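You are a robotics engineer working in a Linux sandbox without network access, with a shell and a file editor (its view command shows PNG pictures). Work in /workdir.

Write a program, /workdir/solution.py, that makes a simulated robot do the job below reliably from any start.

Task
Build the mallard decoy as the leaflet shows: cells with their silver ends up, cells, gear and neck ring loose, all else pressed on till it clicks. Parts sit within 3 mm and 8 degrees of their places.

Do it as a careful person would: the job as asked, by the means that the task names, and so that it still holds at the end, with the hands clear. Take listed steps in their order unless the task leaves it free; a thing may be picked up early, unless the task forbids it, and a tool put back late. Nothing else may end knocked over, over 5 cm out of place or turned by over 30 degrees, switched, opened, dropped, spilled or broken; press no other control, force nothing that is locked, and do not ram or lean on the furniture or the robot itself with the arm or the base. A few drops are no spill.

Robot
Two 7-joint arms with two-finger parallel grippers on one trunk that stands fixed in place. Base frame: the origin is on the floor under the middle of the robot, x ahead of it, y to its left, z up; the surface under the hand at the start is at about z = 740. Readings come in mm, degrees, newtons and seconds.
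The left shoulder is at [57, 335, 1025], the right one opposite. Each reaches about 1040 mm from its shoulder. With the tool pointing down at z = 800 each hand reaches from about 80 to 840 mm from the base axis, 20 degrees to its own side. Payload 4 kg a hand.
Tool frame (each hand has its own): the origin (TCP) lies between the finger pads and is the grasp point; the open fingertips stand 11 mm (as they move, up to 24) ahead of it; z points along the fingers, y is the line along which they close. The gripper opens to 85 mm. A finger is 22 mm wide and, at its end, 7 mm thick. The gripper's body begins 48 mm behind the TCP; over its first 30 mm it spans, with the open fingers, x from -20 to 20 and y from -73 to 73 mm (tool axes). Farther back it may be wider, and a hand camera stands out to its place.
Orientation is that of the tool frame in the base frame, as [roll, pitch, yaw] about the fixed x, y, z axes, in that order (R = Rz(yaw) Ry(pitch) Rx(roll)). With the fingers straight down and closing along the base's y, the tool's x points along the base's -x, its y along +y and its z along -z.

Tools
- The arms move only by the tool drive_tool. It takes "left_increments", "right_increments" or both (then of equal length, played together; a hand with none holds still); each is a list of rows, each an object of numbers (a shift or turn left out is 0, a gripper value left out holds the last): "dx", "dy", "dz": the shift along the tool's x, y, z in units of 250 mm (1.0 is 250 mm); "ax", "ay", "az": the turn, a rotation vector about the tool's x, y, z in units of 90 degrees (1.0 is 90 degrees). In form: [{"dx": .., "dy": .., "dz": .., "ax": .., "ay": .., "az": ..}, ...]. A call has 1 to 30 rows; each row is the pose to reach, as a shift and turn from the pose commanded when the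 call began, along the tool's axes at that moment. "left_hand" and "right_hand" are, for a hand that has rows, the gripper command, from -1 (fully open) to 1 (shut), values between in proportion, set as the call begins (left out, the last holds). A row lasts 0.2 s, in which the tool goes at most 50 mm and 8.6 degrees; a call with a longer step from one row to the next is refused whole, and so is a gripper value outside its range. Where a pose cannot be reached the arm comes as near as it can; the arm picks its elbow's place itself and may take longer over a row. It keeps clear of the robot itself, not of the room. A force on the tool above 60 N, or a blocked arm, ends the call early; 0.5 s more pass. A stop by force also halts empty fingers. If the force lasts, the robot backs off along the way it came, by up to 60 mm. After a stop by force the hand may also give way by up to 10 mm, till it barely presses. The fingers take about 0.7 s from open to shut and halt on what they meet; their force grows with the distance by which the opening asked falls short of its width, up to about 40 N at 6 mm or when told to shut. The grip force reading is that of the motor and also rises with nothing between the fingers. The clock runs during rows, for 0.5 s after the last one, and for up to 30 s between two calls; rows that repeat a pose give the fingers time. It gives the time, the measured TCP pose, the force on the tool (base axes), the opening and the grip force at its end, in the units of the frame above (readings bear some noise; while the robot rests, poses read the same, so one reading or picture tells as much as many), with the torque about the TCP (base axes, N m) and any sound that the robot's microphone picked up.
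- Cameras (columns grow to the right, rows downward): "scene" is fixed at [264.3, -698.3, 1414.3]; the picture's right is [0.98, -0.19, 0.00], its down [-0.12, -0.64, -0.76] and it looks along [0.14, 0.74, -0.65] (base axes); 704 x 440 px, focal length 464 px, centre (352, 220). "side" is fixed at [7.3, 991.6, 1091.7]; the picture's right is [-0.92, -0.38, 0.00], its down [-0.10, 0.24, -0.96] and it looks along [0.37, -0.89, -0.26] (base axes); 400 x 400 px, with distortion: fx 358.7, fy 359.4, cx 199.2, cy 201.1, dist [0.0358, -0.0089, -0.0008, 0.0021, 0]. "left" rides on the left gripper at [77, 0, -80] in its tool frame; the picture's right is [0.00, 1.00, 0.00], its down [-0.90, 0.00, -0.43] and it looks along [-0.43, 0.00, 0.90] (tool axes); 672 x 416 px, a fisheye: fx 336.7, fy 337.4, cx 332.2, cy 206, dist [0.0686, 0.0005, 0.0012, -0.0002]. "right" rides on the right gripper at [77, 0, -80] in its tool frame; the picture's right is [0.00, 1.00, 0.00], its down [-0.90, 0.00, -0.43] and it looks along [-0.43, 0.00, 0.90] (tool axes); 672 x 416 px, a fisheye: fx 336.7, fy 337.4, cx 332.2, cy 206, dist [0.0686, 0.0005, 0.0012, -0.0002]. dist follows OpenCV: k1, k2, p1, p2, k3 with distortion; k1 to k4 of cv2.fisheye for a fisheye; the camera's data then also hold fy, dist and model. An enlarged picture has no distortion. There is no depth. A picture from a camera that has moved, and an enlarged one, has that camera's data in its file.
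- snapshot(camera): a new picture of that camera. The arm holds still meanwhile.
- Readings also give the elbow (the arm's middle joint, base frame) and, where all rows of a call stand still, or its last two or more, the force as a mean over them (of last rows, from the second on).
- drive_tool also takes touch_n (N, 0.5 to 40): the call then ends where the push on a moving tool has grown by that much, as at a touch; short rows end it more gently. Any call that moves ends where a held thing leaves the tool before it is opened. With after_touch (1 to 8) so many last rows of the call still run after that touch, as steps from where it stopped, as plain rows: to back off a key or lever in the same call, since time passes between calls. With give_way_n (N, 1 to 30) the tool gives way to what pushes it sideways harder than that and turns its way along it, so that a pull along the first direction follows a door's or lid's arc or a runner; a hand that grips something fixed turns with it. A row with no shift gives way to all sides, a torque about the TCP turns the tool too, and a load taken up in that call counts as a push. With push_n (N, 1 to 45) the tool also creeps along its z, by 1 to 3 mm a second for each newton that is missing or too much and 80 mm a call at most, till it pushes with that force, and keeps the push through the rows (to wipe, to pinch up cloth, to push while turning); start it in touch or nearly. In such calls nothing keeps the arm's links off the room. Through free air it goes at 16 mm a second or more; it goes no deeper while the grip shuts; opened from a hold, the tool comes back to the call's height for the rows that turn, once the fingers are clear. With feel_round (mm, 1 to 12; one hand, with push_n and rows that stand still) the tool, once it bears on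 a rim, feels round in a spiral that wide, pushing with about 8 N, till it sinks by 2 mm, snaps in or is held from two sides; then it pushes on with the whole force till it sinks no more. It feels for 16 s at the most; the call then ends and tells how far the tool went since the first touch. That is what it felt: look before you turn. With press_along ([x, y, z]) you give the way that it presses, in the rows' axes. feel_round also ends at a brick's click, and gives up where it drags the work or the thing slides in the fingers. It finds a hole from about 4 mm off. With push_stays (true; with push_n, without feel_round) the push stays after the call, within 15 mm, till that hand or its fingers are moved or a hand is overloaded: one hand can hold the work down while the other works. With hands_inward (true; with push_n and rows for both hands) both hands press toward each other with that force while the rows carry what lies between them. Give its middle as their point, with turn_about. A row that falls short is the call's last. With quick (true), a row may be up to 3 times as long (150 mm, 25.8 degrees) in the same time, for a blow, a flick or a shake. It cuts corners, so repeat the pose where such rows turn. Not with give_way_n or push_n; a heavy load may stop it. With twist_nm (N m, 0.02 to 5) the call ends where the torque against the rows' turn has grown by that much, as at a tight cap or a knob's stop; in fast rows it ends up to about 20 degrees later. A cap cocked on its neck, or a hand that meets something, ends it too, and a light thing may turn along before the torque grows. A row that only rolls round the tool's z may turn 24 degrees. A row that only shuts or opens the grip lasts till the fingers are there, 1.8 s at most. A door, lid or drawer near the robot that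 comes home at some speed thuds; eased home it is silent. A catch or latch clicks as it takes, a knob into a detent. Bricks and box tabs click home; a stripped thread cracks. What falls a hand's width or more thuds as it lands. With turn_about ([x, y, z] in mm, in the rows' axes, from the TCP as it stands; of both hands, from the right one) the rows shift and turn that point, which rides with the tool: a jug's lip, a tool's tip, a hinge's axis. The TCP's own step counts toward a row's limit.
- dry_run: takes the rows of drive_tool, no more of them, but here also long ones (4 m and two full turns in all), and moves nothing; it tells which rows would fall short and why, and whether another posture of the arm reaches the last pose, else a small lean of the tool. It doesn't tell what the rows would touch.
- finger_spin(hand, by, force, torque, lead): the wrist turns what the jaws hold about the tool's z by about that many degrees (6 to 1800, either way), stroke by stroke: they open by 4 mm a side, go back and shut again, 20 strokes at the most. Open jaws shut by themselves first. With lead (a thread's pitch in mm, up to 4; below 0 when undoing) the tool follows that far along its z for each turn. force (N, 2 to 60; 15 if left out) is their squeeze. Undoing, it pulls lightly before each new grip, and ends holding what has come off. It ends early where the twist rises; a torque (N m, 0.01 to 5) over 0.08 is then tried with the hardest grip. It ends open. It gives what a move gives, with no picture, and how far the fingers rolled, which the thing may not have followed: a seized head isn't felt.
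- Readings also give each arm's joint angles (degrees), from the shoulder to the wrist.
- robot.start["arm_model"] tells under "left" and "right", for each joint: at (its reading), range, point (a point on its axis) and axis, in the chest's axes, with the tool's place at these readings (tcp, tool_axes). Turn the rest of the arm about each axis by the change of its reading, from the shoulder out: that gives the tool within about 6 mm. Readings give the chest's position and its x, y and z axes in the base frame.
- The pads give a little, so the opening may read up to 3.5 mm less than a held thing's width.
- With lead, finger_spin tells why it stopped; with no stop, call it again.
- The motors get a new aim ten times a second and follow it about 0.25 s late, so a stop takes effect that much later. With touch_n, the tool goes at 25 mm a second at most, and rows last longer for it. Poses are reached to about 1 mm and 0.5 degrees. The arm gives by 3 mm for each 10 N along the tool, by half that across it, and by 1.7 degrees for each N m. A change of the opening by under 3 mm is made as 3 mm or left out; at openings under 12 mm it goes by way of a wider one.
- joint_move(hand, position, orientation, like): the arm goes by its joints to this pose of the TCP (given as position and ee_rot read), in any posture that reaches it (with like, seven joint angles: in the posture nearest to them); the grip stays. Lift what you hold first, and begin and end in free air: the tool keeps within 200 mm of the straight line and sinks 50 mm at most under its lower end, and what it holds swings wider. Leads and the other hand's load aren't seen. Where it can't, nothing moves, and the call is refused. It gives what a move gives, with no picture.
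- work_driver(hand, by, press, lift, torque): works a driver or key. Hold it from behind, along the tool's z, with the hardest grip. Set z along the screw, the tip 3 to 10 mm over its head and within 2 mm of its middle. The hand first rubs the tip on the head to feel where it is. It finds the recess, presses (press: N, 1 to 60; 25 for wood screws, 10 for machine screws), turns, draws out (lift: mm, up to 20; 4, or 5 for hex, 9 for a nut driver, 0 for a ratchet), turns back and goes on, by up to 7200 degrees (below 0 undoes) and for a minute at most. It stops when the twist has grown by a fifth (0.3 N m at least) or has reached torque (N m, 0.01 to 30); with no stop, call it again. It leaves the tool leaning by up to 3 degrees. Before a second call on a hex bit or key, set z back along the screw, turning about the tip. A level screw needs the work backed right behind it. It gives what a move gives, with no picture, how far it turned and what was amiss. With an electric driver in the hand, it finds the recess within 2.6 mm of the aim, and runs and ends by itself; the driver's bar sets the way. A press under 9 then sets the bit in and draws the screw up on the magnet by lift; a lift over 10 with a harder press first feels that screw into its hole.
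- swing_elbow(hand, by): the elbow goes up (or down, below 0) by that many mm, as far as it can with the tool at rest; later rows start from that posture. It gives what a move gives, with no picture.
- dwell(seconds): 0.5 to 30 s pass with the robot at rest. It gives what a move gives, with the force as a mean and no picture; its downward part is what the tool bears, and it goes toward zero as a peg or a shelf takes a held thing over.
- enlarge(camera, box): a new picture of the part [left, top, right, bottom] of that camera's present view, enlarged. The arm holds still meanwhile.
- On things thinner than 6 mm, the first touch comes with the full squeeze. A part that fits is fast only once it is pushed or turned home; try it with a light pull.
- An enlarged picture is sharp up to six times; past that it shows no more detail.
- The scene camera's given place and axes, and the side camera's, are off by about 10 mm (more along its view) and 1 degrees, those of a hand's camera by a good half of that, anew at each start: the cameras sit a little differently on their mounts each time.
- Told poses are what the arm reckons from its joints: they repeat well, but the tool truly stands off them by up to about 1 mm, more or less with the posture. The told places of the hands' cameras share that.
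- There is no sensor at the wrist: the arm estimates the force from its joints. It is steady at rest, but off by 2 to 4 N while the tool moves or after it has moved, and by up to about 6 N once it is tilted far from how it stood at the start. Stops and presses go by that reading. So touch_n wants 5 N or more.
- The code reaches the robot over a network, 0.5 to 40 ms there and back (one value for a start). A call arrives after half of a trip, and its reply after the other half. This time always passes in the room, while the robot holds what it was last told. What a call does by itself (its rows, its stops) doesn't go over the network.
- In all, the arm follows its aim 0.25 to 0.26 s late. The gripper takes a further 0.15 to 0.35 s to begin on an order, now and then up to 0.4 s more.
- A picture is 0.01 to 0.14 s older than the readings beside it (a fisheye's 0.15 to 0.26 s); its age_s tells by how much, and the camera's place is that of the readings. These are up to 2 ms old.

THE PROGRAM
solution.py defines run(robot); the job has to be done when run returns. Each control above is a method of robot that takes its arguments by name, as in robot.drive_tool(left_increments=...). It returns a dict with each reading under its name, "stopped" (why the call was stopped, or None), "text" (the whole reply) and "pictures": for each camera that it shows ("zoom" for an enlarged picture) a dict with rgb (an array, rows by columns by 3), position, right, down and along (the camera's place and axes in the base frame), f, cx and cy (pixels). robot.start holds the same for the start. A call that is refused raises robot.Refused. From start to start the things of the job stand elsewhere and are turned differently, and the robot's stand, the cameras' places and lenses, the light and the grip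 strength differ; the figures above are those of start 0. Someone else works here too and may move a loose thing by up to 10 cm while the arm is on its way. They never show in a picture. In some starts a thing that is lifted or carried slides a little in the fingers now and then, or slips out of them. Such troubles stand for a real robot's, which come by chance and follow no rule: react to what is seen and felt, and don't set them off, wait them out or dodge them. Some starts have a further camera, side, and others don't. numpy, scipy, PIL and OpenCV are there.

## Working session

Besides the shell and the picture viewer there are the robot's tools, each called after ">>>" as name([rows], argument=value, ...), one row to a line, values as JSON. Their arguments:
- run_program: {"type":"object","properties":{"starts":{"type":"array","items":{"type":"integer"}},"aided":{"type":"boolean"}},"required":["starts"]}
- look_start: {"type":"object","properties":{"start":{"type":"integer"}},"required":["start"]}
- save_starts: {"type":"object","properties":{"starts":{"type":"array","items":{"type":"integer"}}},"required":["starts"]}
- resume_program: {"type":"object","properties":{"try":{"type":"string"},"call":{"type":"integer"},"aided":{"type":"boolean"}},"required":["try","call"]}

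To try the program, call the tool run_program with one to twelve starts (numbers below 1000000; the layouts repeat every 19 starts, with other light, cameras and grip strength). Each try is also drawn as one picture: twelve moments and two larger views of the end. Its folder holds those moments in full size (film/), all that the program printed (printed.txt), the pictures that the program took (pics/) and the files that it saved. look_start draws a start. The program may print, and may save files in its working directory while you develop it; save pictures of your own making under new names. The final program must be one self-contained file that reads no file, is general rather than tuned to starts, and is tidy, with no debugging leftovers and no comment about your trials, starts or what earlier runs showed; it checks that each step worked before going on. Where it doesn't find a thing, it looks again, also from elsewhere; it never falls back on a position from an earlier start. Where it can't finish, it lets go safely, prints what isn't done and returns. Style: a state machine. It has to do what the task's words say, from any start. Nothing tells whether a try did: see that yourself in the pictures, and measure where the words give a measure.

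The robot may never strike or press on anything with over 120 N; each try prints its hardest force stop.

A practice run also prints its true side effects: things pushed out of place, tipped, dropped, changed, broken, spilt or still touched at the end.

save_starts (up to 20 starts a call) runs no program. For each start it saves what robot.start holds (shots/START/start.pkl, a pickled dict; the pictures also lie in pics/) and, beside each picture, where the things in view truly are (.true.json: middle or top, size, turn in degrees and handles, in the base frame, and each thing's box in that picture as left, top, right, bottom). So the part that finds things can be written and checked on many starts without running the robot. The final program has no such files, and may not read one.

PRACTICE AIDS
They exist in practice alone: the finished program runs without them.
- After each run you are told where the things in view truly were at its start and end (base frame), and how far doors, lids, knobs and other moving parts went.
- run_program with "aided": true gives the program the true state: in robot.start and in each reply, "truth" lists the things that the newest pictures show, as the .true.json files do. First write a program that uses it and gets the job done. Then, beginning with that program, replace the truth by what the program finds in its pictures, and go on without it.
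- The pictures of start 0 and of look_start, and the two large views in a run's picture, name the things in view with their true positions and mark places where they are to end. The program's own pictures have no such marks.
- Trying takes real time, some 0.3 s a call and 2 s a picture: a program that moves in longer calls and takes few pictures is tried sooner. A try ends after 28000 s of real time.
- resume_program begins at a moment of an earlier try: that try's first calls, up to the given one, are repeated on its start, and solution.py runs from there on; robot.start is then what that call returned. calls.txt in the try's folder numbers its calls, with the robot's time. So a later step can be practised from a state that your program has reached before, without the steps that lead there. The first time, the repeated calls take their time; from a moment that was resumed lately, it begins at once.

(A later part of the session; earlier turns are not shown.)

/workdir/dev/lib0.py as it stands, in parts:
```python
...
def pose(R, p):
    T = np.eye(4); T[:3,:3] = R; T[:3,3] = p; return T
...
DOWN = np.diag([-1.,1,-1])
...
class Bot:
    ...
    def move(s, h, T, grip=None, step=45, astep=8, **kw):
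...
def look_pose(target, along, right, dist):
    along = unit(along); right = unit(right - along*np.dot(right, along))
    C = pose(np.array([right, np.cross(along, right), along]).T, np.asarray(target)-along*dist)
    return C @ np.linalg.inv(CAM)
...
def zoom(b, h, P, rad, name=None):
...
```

>>> run_program(starts=[1], aided=true)

```text
start 1: the program ran to its end; ended at 24 s after 33 calls; force stops 0; side effects: none; picture: runs/003_start1/film.png
truly, at the start (base frame, mm): decoy hull middle [350.0, -63.0, 802.0], turned -42.0 degrees; orange cell middle [455.0, 210.0, 765.0], turned -69.0 degrees; orange cell middle [503.0, 198.0, 765.0], turned 118.0 degrees; orange cell middle [421.0, 196.0, 765.0], turned -28.0 degrees; orange cell middle [353.0, 300.0, 765.0], turned 120.0 degrees; red drive gear middle [605.0, -32.0, 744.0], turned 123.0 degrees; white neck ring middle [430.0, -492.0, 744.0], turned 46.0 degrees; yellow cell lid middle [274.0, 447.0, 746.0], turned 76.0 degrees; wing motor middle [384.0, 375.0, 753.0], turned -123.0 degrees; blue receiver middle [356.0, 159.0, 748.0], turned -161.0 degrees; decoy back middle [499.0, 343.0, 776.0], turned 76.0 degrees; green drake head middle [601.0, -156.0, 757.0], turned 82.0 degrees; decoy tail middle [338.0, -550.0, 755.0], turned 11.0 degrees; left decoy wing middle [415.0, -329.0, 750.0], turned 173.0 degrees; right decoy wing middle [580.0, -390.0, 750.0], turned 22.0 degrees; leaflet middle [782.0, -26.0, 873.0], turned -91.0 degrees
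truly, at the end (base frame, mm): decoy hull middle [350.0, -63.0, 802.0], turned -42.0 degrees; orange cell middle [455.0, 210.0, 765.0], turned -69.0 degrees; orange cell middle [503.0, 198.0, 765.0], turned 118.0 degrees; orange cell middle [421.0, 196.0, 765.0], turned -28.0 degrees; orange cell middle [353.0, 300.0, 765.0], turned 120.0 degrees; red drive gear middle [605.0, -32.0, 744.0], turned 123.0 degrees; white neck ring middle [430.0, -492.0, 744.0], turned 46.0 degrees; yellow cell lid middle [274.0, 447.0, 746.0], turned 76.0 degrees; wing motor middle [384.0, 375.0, 753.0], turned -123.0 degrees; blue receiver middle [356.0, 159.0, 748.0], turned -161.0 degrees; decoy back middle [499.0, 343.0, 776.0], turned 76.0 degrees; green drake head middle [601.0, -156.0, 757.0], turned 82.0 degrees; decoy tail middle [338.0, -550.0, 755.0], turned 11.0 degrees; left decoy wing middle [415.0, -329.0, 750.0], turned 173.0 degrees; right decoy wing middle [580.0, -390.0, 750.0], turned 22.0 degrees; drilled block middle [285.0, 240.0, 751.0], turned -90.0 degrees
f, cx and cy of its own 1419.0 339.0 338.1
move left [ 633.1 -185.   971.8] err [ 0.  -0.3 -0.1] 0.2 None [48.7, 55.2, -9.4, 41.5, 36.6, 66.3, 117.6] 8.5
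leaf4 [255, 128, 410, 283] 4.21 times; it has an f, cx and cy of its own 1419.0 334.6 338.1
move left [ 450.  100. 1100.] err [-1.  0.  0.] 0.44 None [16.5, 20.4, -21.5, 73.0, 7.4, 87.6, 142.7] 11.1
move left [318.4  -2.8 964.7] err [-1.1  0.7  0.7] 0.28 None [24.7, 35.8, -26.5, 81.4, -3.8, 83.1, 132.1] 12.8
hull_top0 [260, 138, 400, 278] 4.69 times; it has an f, cx and cy of its own 1578.3 346.8 326.3
move left [370.4 -49.6 964.7] err [ 0.4 -0.5 -1. ] 0.42 None [29.4, 45.1, -23.8, 63.5, -2.4, 91.5, 131.2] 13.8
hull_top1 [261, 136, 402, 276] 4.65 times; it has an f, cx and cy of its own 1566.8 339.3 335.8
hull_all [102, 17, 523, 416] 1.25 times; it has an f, cx and cy of its own 422.5 375.9 314.8
move left [407.6 -83.1 964.7] err [-0.2  0.2  1.3] 0.52 None [32.4, 51.7, -22.9, 48.9, -1.0, 98.4, 130.5] 14.9
hull_top2 [262, 134, 402, 274] 4.69 times; it has an f, cx and cy of its own 1578.3 336.9 345.7
move left [ 459.6 -129.9  964.7] err [-3.3  4.1 -0.9] 0.52 None [38.5, 67.9, -21.2, 12.8, 0.1, 117.6, 130.0] 16.3
hull_top3 [257, 140, 398, 281] 4.65 times; it has an f, cx and cy of its own 1565.1 358.6 313.8
move left [ 335.1 -118.7  964.7] err [-0.1  0.4 -0.6] 0.58 None [37.3, 47.7, -24.9, 57.9, -2.3, 91.3, 123.4] 17.8
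hull_w0 [274, 147, 387, 260] 5.85 times; it has an f, cx and cy of its own 1971.3 346.0 350.8
move left [435.5  -7.3 964.7] err [ 0.2  0.6 -1. ] 0.51 None [23.2, 48.9, -24.6, 56.0, 1.0, 97.3, 137.1] 19.2
hull_w1 [275, 150, 387, 263] 5.87 times; it has an f, cx and cy of its own 1976.5 342.9 332.8
move left [ 450.  150. 1100.] err [-0.8 -0.4  1.2] 0.28 None [-18.2, 42.3, -92.8, 76.0, 43.4, 102.0, 175.5] 21.9
move left [466.8  66.7 965.9] err [-13.3  56.   90.5] 53.84 None [-11.3, 71.8, -127.9, 82.8, 67.5, 117.6, 175.4] 23.2
hull_obl_all [124, 110, 364, 350] 2.41 times; it has an f, cx and cy of its own 810.9 591.1 263.6
hull_obl0 [140, 141, 216, 218] 7.24 times; it has an f, cx and cy of its own 2437.8 1541.0 548.8
hull_obl1 [192, 188, 267, 262] 7.45 times; it has an f, cx and cy of its own 2506.8 1132.7 186.3
hull_obl2 [224, 214, 296, 286] 7.45 times; it has an f, cx and cy of its own 2506.8 891.4 -4.1
hull_obl3 [268, 251, 335, 318] 7.45 times; it has an f, cx and cy of its own 2506.8 573.8 -265.0
hull_oblw [246, 159, 327, 240] 7.45 times; it has an f, cx and cy of its own 2506.8 683.6 385.7
```

```bash
cd /workdir; cat > dev/mont.py <<'E'
import sys
from PIL import Image, ImageDraw
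def mont(files,out,cols=3,size=672,rot=0):
    n=len(files); rows=(n+cols-1)//cols
    im=Image.new('RGB',(size*cols,size*rows))
    for i,f in enumerate(files):
        a=Image.open(f).convert('RGB').rotate(rot); s=size/max(a.size); a=a.resize((int(a.size[0]*s),int(a.size[1]*s)),Image.LANCZOS)
        ImageDraw.Draw(a).text((3,3),f.split('/')[-1],fill=(255,0,255))
        im.paste(a,(size*(i%cols),size*(i//cols)))
    im.save(out)
if __name__=='__main__':
    mont(sys.argv[5:],sys.argv[1],int(sys.argv[2]),int(sys.argv[3]),int(sys.argv[4]))
E
R=runs/003_start1; python3 dev/mont.py view/a.png 3 560 180 $R/leaf*.png; python3 dev/mont.py view/b.png 3 600 0 $R/hull_top*.png $R/hull_w*.png;  python3 dev/mont.py view/c.png 3 600 180 $R/hull_obl*.png
```

```text
(no output)
```

View /workdir/view/a.png

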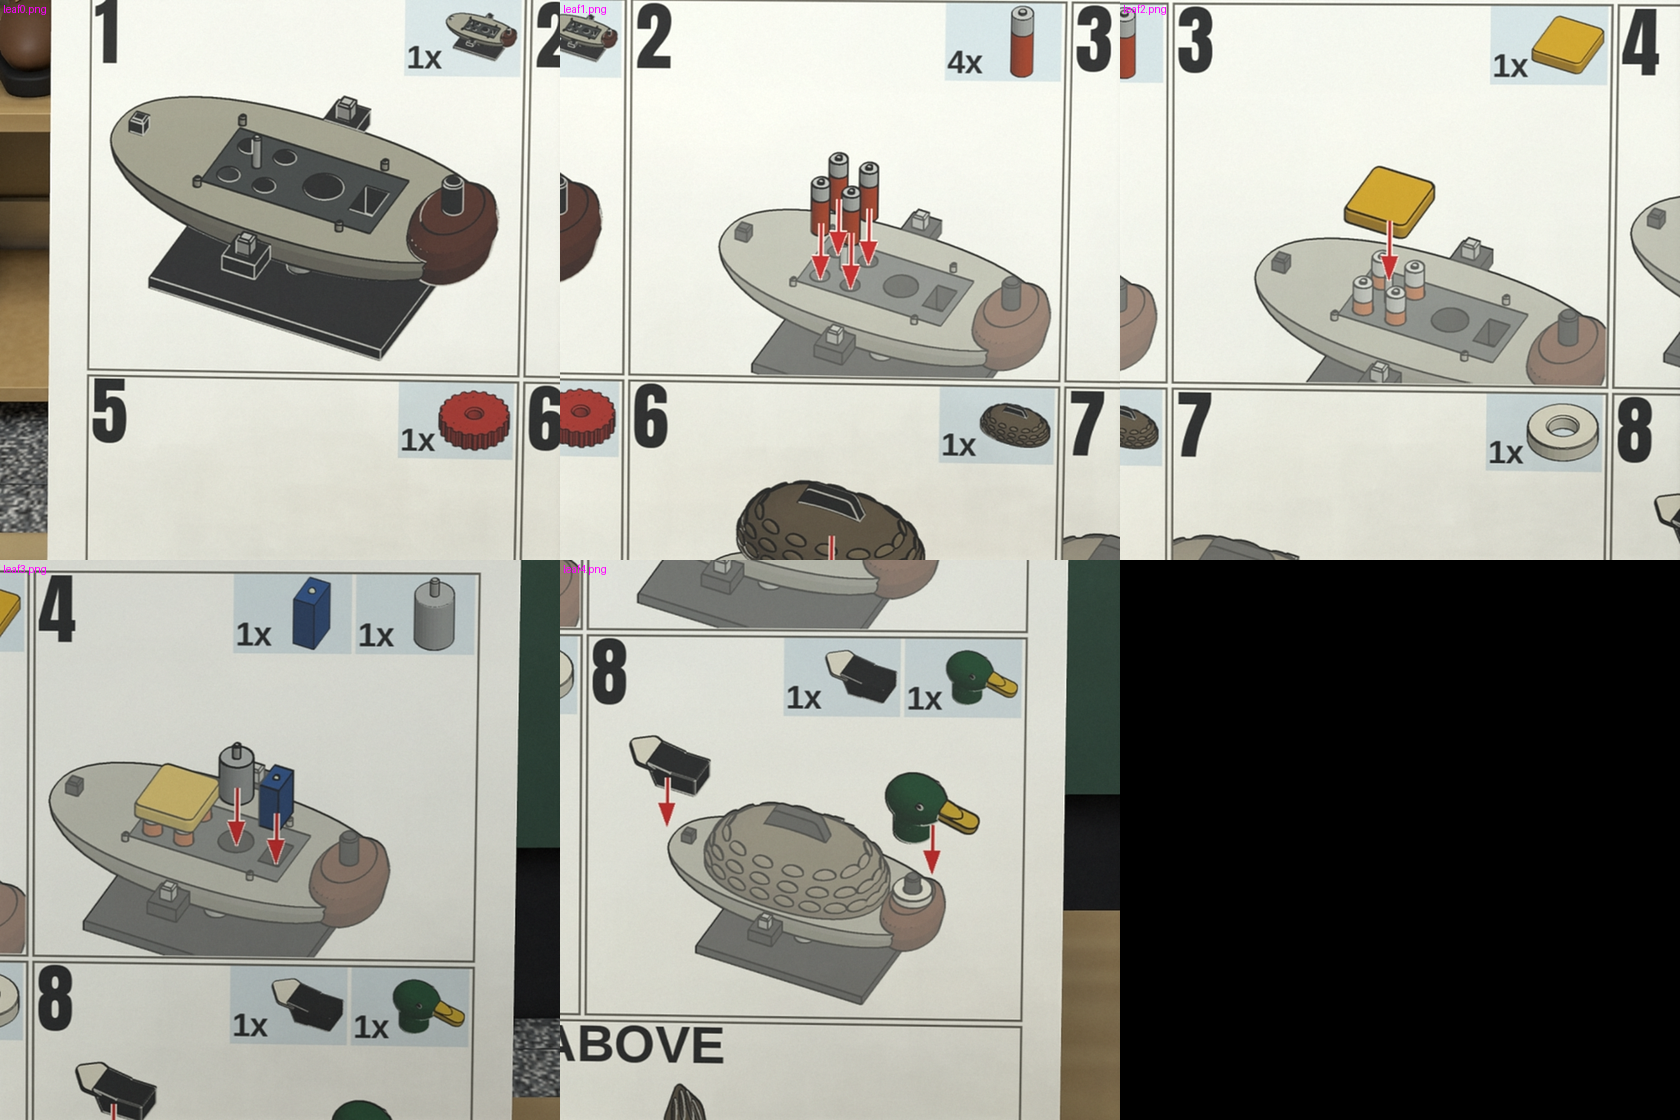

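View /workdir/view/b.png

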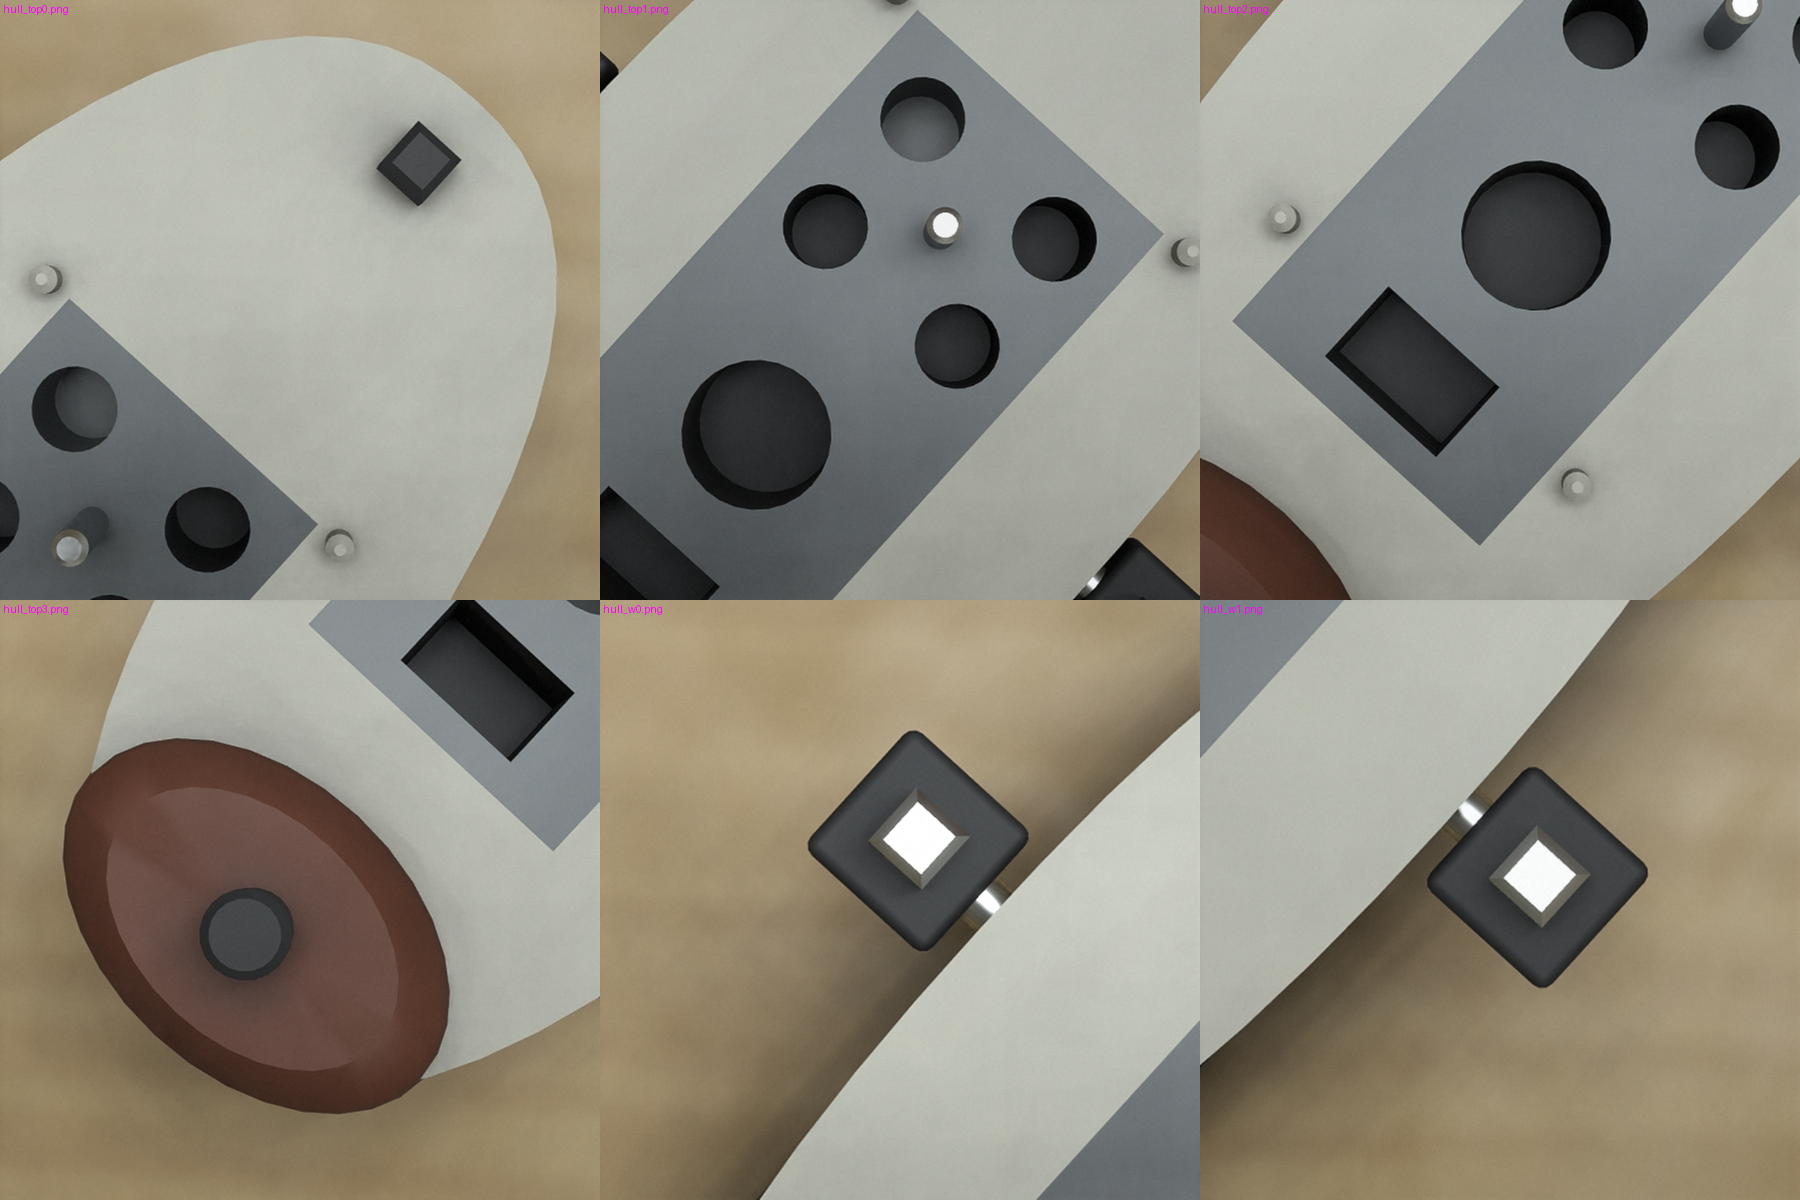

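View /workdir/view/c.png

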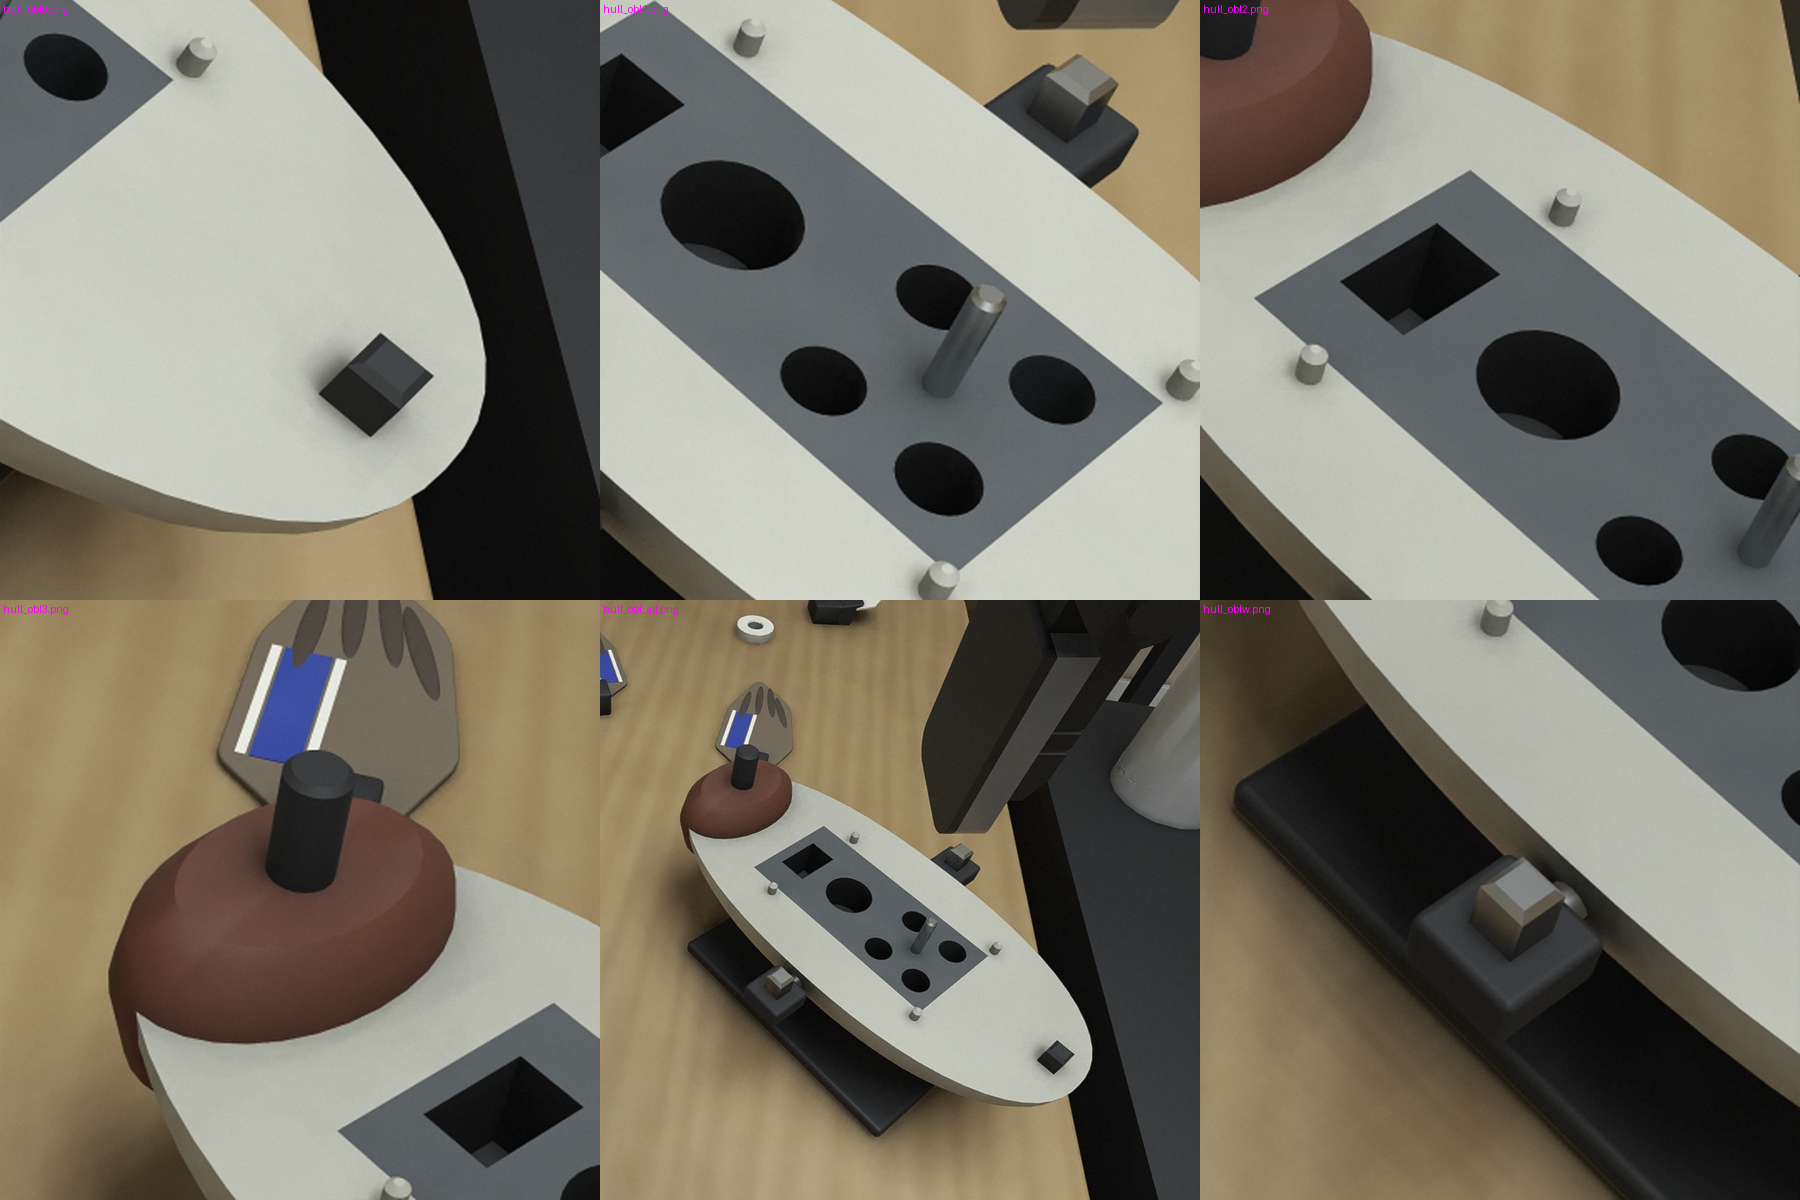

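```bash
cd /workdir; cat dev/lib0.py > solution.py; cat >> solution.py <<'E'
def run(robot):
    b = Bot(robot)
    tr = {}
    for t in robot.start['truth']: tr.setdefault(t['name'], t)
    pickle.dump(robot.start['truth'], open('truth.pkl','wb'))
    for h, names in (('left',[('orange cell',32),('red drive gear',28),('yellow cell lid',45),('wing motor',35),('blue receiver',32),('decoy back',100)]),
                     ('right',[('green drake head',58),('white neck ring',28),('decoy tail',48),('left decoy wing',85),('right decoy wing',85)])):
        for n, rad in names:
            P = np.array(tr[n]['centre']); nm = n.split()[-1] if 'wing' != n.split()[-1] else n.split()[0]
            d = 230 if rad<60 else 260
            for i,(al) in enumerate([[0,0,-1],[0.8,0,-0.6],[0.25,0.6,-0.8],[0.25,-0.6,-0.8]]):
                T = look_pose(P, al, np.array([0,1.,0]), d+(30 if i else 0))
                b.move(h, T); zoom(b,h,P,rad,f'{nm}{i}')
        b.move(h, pose(DOWN,[400,350 if h=='left' else -350,1100]))
E
```

```text
(no output)
```

>>> run_program(starts=[3], aided=true)

```text
start 3: the program ran to its end; ended at 112 s after 90 calls; force stops 0; side effects: none; picture: runs/004_start3/film.png
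truly, at the start (base frame, mm): decoy hull middle [480.0, -31.0, 802.0], turned -90.0 degrees; orange cell middle [323.0, 69.0, 765.0], turned 105.0 degrees; orange cell middle [603.0, 104.0, 765.0], turned -73.0 degrees; orange cell middle [297.0, -28.0, 765.0], turned 176.0 degrees; orange cell middle [455.0, 259.0, 765.0], turned 82.0 degrees; red drive gear middle [341.0, -8.0, 744.0], turned -174.0 degrees; white neck ring middle [300.0, -141.0, 744.0], turned 17.0 degrees; yellow cell lid middle [430.0, 157.0, 746.0], turned 25.0 degrees; wing motor middle [549.0, 406.0, 753.0], turned 49.0 degrees; blue receiver middle [534.0, 138.0, 748.0], turned 111.0 degrees; decoy back middle [571.0, 275.0, 776.0], turned -95.0 degrees; green drake head middle [481.0, -424.0, 757.0], turned -161.0 degrees; decoy tail middle [344.0, -514.0, 755.0], turned -72.0 degrees; left decoy wing middle [440.0, -260.0, 750.0], turned -126.0 degrees; right decoy wing middle [604.0, -298.0, 750.0], turned 15.0 degrees; drilled block middle [335.0, 240.0, 751.0], turned -90.0 degrees
truly, at the end (base frame, mm): decoy hull middle [480.0, -31.0, 802.0], turned -90.0 degrees; orange cell middle [323.0, 69.0, 765.0], turned 105.0 degrees; orange cell middle [603.0, 104.0, 765.0], turned -73.0 degrees; orange cell middle [297.0, -28.0, 765.0], turned 176.0 degrees; orange cell middle [455.0, 259.0, 765.0], turned 82.0 degrees; red drive gear middle [341.0, -8.0, 744.0], turned -174.0 degrees; white neck ring middle [300.0, -141.0, 744.0], turned 17.0 degrees; yellow cell lid middle [430.0, 157.0, 746.0], turned 25.0 degrees; wing motor middle [549.0, 406.0, 753.0], turned 49.0 degrees; blue receiver middle [534.0, 138.0, 748.0], turned 111.0 degrees; decoy back middle [571.0, 275.0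, 776.0], turned -95.0 degrees; green drake head middle [481.0, -424.0, 757.0], turned -161.0 degrees; decoy tail middle [344.0, -514.0, 755.0], turned -72.0 degrees; left decoy wing middle [440.0, -260.0, 750.0], turned -126.0 degrees; right decoy wing middle [604.0, -298.0, 750.0], turned 15.0 degrees; drilled block middle [335.0, 240.0, 751.0], turned -90.0 degrees
1, 134, 400, 273] 4.72 times; it has an f, cx and cy of its own 1590.0 344.4 348.0
move right [ 241.4 -514.   876.1] err [18.2 -0.1  0.1] 6.96 None [-33.2, 8.0, 35.2, 144.8, -51.5, 31.1, -66.5] 83.3
tail1 [267, 149, 396, 279] 5.08 times; it has an f, cx and cy of its own 1709.3 339.3 293.8
move right [ 340.2 -604.1  885.6] err [-0.2 -0.9  0.8] 0.32 None [-34.4, 47.5, 32.7, 81.2, -25.9, 93.2, -94.5] 85.1
tail2 [271, 144, 395, 268] 5.32 times; it has an f, cx and cy of its own 1792.8 331.4 335.8
move right [ 340.2 -423.9  885.6] err [ 0.   0.  -1.3] 0.11 None [59.8, 44.5, 74.5, 124.2, -12.2, 47.9, -173.3] 88.4
tail3 [268, 144, 393, 268] 5.28 times; it has an f, cx and cy of its own 1777.9 345.4 335.8
move right [ 475.3 -260.   904.7] err [-0.2 -0.7  1.4] 0.24 None [35.3, 50.3, 55.4, 79.6, -32.1, 94.9, -157.8] 90.1
left0 [223, 96, 443, 315] 2.88 times; it has an f, cx and cy of its own 970.4 333.3 337.6
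move right [ 313.4 -260.   889.1] err [29.6  0.9  2.3] 9.36 None [95.8, 30.2, 105.1, 144.5, -57.0, 37.9, -128.7] 92.6
left1 [227, 111, 435, 319] 3.05 times; it has an f, cx and cy of its own 1027.4 340.0 305.3
move right [ 428.9 -367.5  903.9] err [-0.1  0.4 -0.2] 0.33 None [9.0, 45.3, 56.9, 98.6, -46.9, 94.7, -102.8] 94.8
left2 [232, 108, 430, 305] 3.24 times; it has an f, cx and cy of its own 1090.7 340.0 333.9
move right [ 428.9 -152.5  903.9] err [ 0.6 -0.8 -0.4] 0.46 None [74.4, 78.0, 100.2, 83.0, -44.7, 104.4, -175.0] 97.9
left3 [232, 106, 430, 304] 3.24 times; it has an f, cx and cy of its own 1090.0 340.3 339.5
move right [ 639.3 -298.   904.7] err [-6.2  4.3  1. ] 1.46 None [9.4, 68.8, 37.1, 22.2, -31.2, 117.8, -175.9] 101.5
right0 [221, 102, 440, 322] 2.89 times; it has an f, cx and cy of its own 971.7 341.5 316.3
move right [ 477.4 -298.   889.1] err [-0.5 -0.7  0.1] 0.37 None [40.6, 17.7, 42.7, 134.7, -72.4, 11.7, -112.8] 104.4
right1 [233, 107, 430, 304] 3.26 times; it has an f, cx and cy of its own 1096.3 338.3 337.5
move right [ 592.9 -405.5  903.9] err [-1.   0.  -0.4] 0.16 None [-13.5, 55.1, 20.9, 56.5, -38.4, 98.5, -132.9] 106.6
right2 [234, 108, 431, 306] 3.24 times; it has an f, cx and cy of its own 1092.3 334.7 332.2
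move right [ 592.9 -190.5  903.9] err [ 0.9 -7.  -0.5] 2.39 None [47.2, 84.7, 113.4, 50.5, -66.7, 117.5, -175.6] 109.7
right3 [229, 104, 429, 305] 3.19 times; it has an f, cx and cy of its own 1072.8 347.1 341.1
move right [ 400. -350. 1100.] err [-1.2 -1.4  0.2] 0.51 None [58.7, 39.1, 115.3, 94.5, -36.1, 102.2, -125.8] 111.9
```

```bash
cd /workdir; R=runs/004_start3; python3 dev/mont.py view/a.png 4 400 180 $R/cell?.png $R/gear?.png $R/lid?.png $R/ring?.png; python3 dev/mont.py view/b.png 4 440 180 $R/motor?.png $R/receiver?.png $R/back?.png;  python3 dev/mont.py view/c.png 4 440 180 $R/head?.png $R/tail?.png $R/left?.png
```

```text
(no output)
```

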